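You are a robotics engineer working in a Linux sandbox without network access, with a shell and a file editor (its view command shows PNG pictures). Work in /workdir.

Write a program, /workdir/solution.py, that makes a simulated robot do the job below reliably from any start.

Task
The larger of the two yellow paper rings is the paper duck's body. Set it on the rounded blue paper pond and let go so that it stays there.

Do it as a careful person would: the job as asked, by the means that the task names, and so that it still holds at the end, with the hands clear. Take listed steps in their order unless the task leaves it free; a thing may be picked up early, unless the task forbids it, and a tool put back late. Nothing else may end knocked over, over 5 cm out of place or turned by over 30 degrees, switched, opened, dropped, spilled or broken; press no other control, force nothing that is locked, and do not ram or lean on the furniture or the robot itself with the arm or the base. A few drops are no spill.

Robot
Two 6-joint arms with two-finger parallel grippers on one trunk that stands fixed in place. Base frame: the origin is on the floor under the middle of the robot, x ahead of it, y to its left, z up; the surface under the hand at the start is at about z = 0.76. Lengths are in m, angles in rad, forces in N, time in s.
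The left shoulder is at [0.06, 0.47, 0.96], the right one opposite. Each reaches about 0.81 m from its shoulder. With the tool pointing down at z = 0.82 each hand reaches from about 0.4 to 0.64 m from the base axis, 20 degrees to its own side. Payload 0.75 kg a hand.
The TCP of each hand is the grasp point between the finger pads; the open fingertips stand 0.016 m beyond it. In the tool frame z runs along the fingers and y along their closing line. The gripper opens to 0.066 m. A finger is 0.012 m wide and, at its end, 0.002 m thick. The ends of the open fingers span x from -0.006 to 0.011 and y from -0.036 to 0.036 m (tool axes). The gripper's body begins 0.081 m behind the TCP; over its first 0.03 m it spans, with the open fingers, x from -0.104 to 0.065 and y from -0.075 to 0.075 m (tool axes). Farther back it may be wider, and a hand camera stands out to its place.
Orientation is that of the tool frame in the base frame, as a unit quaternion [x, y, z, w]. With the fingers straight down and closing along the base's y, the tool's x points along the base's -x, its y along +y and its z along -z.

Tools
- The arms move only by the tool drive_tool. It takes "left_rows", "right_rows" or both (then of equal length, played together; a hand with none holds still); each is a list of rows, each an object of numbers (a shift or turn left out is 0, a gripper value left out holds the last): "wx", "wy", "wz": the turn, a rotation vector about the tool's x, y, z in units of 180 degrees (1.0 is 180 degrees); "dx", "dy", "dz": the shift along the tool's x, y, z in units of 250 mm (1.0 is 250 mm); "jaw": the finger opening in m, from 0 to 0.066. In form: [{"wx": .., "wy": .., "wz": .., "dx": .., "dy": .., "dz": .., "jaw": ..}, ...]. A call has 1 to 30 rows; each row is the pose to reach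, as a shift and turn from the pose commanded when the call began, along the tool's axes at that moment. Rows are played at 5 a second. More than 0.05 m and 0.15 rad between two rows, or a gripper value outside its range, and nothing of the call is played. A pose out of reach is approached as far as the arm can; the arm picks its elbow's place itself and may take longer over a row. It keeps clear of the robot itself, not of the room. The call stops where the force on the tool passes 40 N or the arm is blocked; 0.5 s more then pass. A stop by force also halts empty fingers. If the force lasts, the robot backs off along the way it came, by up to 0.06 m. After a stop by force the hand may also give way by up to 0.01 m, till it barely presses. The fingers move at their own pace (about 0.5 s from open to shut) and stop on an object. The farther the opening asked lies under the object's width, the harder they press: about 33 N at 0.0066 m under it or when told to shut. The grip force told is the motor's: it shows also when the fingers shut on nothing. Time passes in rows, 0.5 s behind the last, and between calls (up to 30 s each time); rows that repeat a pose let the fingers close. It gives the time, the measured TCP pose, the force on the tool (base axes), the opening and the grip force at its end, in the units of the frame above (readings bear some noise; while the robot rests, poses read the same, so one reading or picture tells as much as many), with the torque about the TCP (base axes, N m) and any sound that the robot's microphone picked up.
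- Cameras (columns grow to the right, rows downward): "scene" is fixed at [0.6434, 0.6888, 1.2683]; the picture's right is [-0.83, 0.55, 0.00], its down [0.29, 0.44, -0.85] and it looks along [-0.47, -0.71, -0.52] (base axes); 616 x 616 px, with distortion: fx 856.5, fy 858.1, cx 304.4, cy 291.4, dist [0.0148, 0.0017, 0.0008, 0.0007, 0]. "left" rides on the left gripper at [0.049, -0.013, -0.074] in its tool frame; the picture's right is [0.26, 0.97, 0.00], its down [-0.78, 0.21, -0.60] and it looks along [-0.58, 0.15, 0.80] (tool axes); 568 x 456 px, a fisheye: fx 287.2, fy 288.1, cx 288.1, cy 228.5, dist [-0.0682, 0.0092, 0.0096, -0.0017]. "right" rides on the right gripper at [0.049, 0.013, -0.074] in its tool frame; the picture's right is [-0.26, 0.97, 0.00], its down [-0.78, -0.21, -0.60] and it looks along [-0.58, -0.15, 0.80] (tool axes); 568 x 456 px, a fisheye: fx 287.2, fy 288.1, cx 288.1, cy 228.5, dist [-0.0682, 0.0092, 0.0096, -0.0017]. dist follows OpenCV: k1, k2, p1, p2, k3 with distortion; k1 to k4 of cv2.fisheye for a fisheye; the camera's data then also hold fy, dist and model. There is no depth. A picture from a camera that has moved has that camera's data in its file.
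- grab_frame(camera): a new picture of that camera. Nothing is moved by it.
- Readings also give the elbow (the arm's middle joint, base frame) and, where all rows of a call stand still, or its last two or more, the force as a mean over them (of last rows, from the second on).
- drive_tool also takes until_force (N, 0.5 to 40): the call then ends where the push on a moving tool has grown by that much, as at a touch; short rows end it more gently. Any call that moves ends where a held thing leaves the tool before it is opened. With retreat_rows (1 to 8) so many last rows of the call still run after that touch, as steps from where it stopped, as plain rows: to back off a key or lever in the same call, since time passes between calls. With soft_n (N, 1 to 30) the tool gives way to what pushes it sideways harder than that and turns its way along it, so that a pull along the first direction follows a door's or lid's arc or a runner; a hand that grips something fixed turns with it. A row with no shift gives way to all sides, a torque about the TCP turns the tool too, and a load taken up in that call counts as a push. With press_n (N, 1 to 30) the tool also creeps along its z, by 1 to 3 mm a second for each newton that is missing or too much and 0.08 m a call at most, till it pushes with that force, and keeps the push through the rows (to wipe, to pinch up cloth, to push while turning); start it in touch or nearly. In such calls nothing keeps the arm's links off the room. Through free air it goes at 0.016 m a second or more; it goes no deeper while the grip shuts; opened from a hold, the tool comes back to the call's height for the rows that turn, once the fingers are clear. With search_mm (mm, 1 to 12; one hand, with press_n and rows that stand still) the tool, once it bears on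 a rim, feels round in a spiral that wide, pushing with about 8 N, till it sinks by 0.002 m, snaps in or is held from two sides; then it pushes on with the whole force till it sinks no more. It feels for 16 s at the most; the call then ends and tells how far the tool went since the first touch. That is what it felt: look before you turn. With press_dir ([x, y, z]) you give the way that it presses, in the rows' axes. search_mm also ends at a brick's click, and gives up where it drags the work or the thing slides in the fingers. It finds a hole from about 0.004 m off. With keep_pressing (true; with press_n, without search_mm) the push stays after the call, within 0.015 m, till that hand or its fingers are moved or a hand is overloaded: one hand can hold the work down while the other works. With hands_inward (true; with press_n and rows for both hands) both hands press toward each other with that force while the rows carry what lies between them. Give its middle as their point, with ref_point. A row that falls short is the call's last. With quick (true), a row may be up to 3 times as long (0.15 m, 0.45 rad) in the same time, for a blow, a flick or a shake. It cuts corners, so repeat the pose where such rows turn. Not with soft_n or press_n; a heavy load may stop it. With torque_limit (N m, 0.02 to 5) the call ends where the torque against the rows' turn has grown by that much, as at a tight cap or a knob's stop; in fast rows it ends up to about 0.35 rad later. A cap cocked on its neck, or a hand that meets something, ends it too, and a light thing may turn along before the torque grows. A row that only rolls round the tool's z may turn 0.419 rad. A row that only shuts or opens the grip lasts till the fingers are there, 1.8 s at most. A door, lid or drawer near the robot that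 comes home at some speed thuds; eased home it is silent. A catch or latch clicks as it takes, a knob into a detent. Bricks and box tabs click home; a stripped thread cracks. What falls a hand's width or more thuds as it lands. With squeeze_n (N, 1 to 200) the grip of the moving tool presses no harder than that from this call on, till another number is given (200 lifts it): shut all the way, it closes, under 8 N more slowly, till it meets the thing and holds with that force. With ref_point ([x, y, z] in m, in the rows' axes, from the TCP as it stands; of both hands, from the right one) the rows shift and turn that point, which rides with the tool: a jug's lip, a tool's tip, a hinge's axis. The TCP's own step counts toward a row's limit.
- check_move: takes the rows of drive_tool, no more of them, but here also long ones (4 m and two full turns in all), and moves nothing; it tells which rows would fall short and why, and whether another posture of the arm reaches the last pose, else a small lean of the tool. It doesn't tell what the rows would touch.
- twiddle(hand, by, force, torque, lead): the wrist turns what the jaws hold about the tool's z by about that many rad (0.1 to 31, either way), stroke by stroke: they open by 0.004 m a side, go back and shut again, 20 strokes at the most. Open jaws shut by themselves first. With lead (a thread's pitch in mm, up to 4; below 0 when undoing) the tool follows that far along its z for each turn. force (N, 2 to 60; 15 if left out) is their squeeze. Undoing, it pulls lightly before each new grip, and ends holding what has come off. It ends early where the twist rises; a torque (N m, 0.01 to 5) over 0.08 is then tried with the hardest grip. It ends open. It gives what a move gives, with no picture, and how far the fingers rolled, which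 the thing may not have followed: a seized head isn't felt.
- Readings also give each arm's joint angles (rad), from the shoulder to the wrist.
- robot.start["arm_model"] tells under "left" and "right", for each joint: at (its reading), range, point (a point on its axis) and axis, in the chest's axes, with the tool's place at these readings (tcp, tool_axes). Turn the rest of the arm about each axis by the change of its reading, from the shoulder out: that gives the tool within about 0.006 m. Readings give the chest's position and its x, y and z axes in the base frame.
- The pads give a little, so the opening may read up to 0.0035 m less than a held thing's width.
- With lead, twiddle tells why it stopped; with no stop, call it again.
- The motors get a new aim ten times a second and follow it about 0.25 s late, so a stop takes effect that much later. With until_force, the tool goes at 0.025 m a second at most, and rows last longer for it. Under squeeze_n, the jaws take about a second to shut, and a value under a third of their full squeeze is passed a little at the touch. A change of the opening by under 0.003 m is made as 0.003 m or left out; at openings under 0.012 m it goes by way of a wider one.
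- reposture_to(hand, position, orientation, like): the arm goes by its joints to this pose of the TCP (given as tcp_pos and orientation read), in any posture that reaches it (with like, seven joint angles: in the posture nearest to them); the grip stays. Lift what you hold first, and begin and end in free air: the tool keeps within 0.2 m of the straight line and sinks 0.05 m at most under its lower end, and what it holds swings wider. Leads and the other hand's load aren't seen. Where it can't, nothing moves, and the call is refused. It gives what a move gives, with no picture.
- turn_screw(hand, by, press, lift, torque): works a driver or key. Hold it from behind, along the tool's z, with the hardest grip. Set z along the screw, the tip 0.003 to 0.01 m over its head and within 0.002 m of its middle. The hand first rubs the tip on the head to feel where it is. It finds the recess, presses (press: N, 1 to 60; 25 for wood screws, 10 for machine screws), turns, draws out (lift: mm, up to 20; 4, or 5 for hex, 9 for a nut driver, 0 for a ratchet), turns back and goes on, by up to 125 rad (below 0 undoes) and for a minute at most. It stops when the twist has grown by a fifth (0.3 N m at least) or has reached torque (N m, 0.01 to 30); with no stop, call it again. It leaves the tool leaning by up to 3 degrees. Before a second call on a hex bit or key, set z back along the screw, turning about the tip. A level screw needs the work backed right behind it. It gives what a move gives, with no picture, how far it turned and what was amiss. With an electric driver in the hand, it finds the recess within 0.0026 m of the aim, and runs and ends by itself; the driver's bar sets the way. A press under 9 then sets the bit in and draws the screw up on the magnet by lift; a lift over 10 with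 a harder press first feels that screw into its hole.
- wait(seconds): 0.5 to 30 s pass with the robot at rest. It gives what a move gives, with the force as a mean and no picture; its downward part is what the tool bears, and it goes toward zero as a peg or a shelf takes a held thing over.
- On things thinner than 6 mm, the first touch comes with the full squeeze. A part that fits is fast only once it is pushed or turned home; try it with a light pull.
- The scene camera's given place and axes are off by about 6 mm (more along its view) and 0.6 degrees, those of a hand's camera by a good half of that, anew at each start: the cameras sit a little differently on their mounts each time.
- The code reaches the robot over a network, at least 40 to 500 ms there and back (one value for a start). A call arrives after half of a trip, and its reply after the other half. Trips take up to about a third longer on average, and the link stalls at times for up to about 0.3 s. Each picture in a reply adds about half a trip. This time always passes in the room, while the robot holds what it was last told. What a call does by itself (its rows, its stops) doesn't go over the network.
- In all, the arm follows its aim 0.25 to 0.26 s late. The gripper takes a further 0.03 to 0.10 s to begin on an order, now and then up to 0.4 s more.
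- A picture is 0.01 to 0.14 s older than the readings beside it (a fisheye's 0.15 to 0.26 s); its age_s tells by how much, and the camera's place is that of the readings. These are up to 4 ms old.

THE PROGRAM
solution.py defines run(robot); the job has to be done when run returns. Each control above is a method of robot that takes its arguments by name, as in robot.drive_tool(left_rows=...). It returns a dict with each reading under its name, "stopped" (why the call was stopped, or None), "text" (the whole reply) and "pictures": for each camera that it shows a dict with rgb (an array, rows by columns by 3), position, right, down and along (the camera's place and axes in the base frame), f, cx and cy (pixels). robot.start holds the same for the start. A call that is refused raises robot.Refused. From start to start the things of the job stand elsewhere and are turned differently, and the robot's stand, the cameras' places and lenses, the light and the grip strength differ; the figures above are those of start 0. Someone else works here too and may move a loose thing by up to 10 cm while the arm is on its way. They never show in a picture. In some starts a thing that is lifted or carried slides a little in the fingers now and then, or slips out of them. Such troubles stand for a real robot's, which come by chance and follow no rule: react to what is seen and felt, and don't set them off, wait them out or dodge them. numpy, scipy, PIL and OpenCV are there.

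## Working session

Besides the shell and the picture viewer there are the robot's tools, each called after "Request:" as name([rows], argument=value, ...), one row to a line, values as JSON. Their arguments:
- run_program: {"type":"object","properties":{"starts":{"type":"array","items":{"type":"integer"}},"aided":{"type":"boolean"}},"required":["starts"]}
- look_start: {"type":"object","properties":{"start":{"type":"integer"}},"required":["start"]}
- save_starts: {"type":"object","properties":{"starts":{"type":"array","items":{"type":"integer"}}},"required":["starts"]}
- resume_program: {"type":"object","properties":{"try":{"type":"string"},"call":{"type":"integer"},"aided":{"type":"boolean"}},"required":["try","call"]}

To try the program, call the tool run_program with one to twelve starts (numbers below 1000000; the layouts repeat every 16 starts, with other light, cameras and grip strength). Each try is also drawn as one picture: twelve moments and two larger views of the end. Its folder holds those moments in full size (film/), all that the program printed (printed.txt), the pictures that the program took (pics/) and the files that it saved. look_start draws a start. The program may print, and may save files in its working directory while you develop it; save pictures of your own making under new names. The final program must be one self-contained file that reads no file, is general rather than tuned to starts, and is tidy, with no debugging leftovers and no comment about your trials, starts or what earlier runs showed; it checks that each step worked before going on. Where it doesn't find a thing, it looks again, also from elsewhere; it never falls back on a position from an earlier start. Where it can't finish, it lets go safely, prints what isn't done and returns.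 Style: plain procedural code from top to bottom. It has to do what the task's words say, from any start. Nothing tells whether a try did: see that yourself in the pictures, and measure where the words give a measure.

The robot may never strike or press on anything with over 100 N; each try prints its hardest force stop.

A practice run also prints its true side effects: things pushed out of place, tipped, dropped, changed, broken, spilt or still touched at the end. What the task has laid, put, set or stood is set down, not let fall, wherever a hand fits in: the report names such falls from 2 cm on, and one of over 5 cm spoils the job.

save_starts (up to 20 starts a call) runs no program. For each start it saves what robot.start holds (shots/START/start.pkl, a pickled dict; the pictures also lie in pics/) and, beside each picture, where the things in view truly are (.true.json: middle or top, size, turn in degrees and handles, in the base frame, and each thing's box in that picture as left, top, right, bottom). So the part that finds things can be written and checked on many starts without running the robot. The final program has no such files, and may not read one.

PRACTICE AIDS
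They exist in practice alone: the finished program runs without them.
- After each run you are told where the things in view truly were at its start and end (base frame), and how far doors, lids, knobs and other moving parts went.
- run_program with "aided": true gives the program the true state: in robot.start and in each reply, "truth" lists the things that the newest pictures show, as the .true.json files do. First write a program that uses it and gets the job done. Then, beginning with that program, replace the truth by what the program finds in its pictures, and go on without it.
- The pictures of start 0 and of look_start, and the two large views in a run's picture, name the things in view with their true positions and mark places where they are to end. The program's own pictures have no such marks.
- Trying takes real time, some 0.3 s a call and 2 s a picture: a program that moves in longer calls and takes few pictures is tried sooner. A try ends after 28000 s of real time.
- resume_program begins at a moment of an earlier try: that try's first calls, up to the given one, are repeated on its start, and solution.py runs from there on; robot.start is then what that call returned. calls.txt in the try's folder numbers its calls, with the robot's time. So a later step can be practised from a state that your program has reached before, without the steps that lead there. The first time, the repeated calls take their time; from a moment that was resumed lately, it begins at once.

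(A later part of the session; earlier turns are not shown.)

View /tmp/still.png

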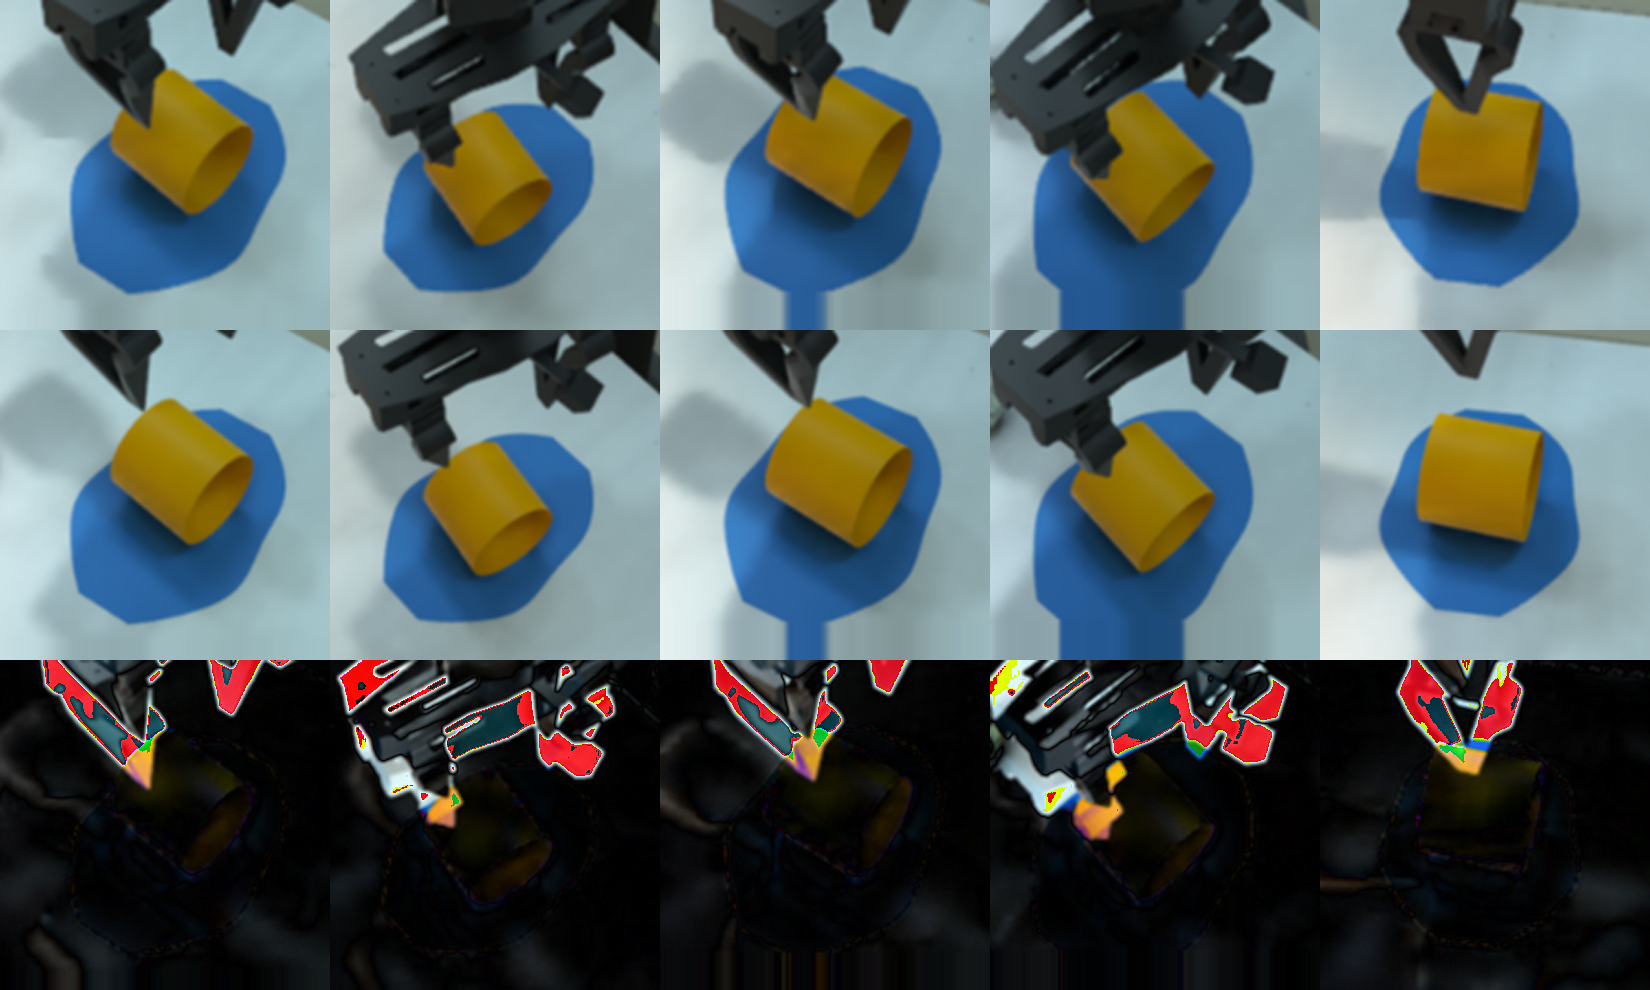

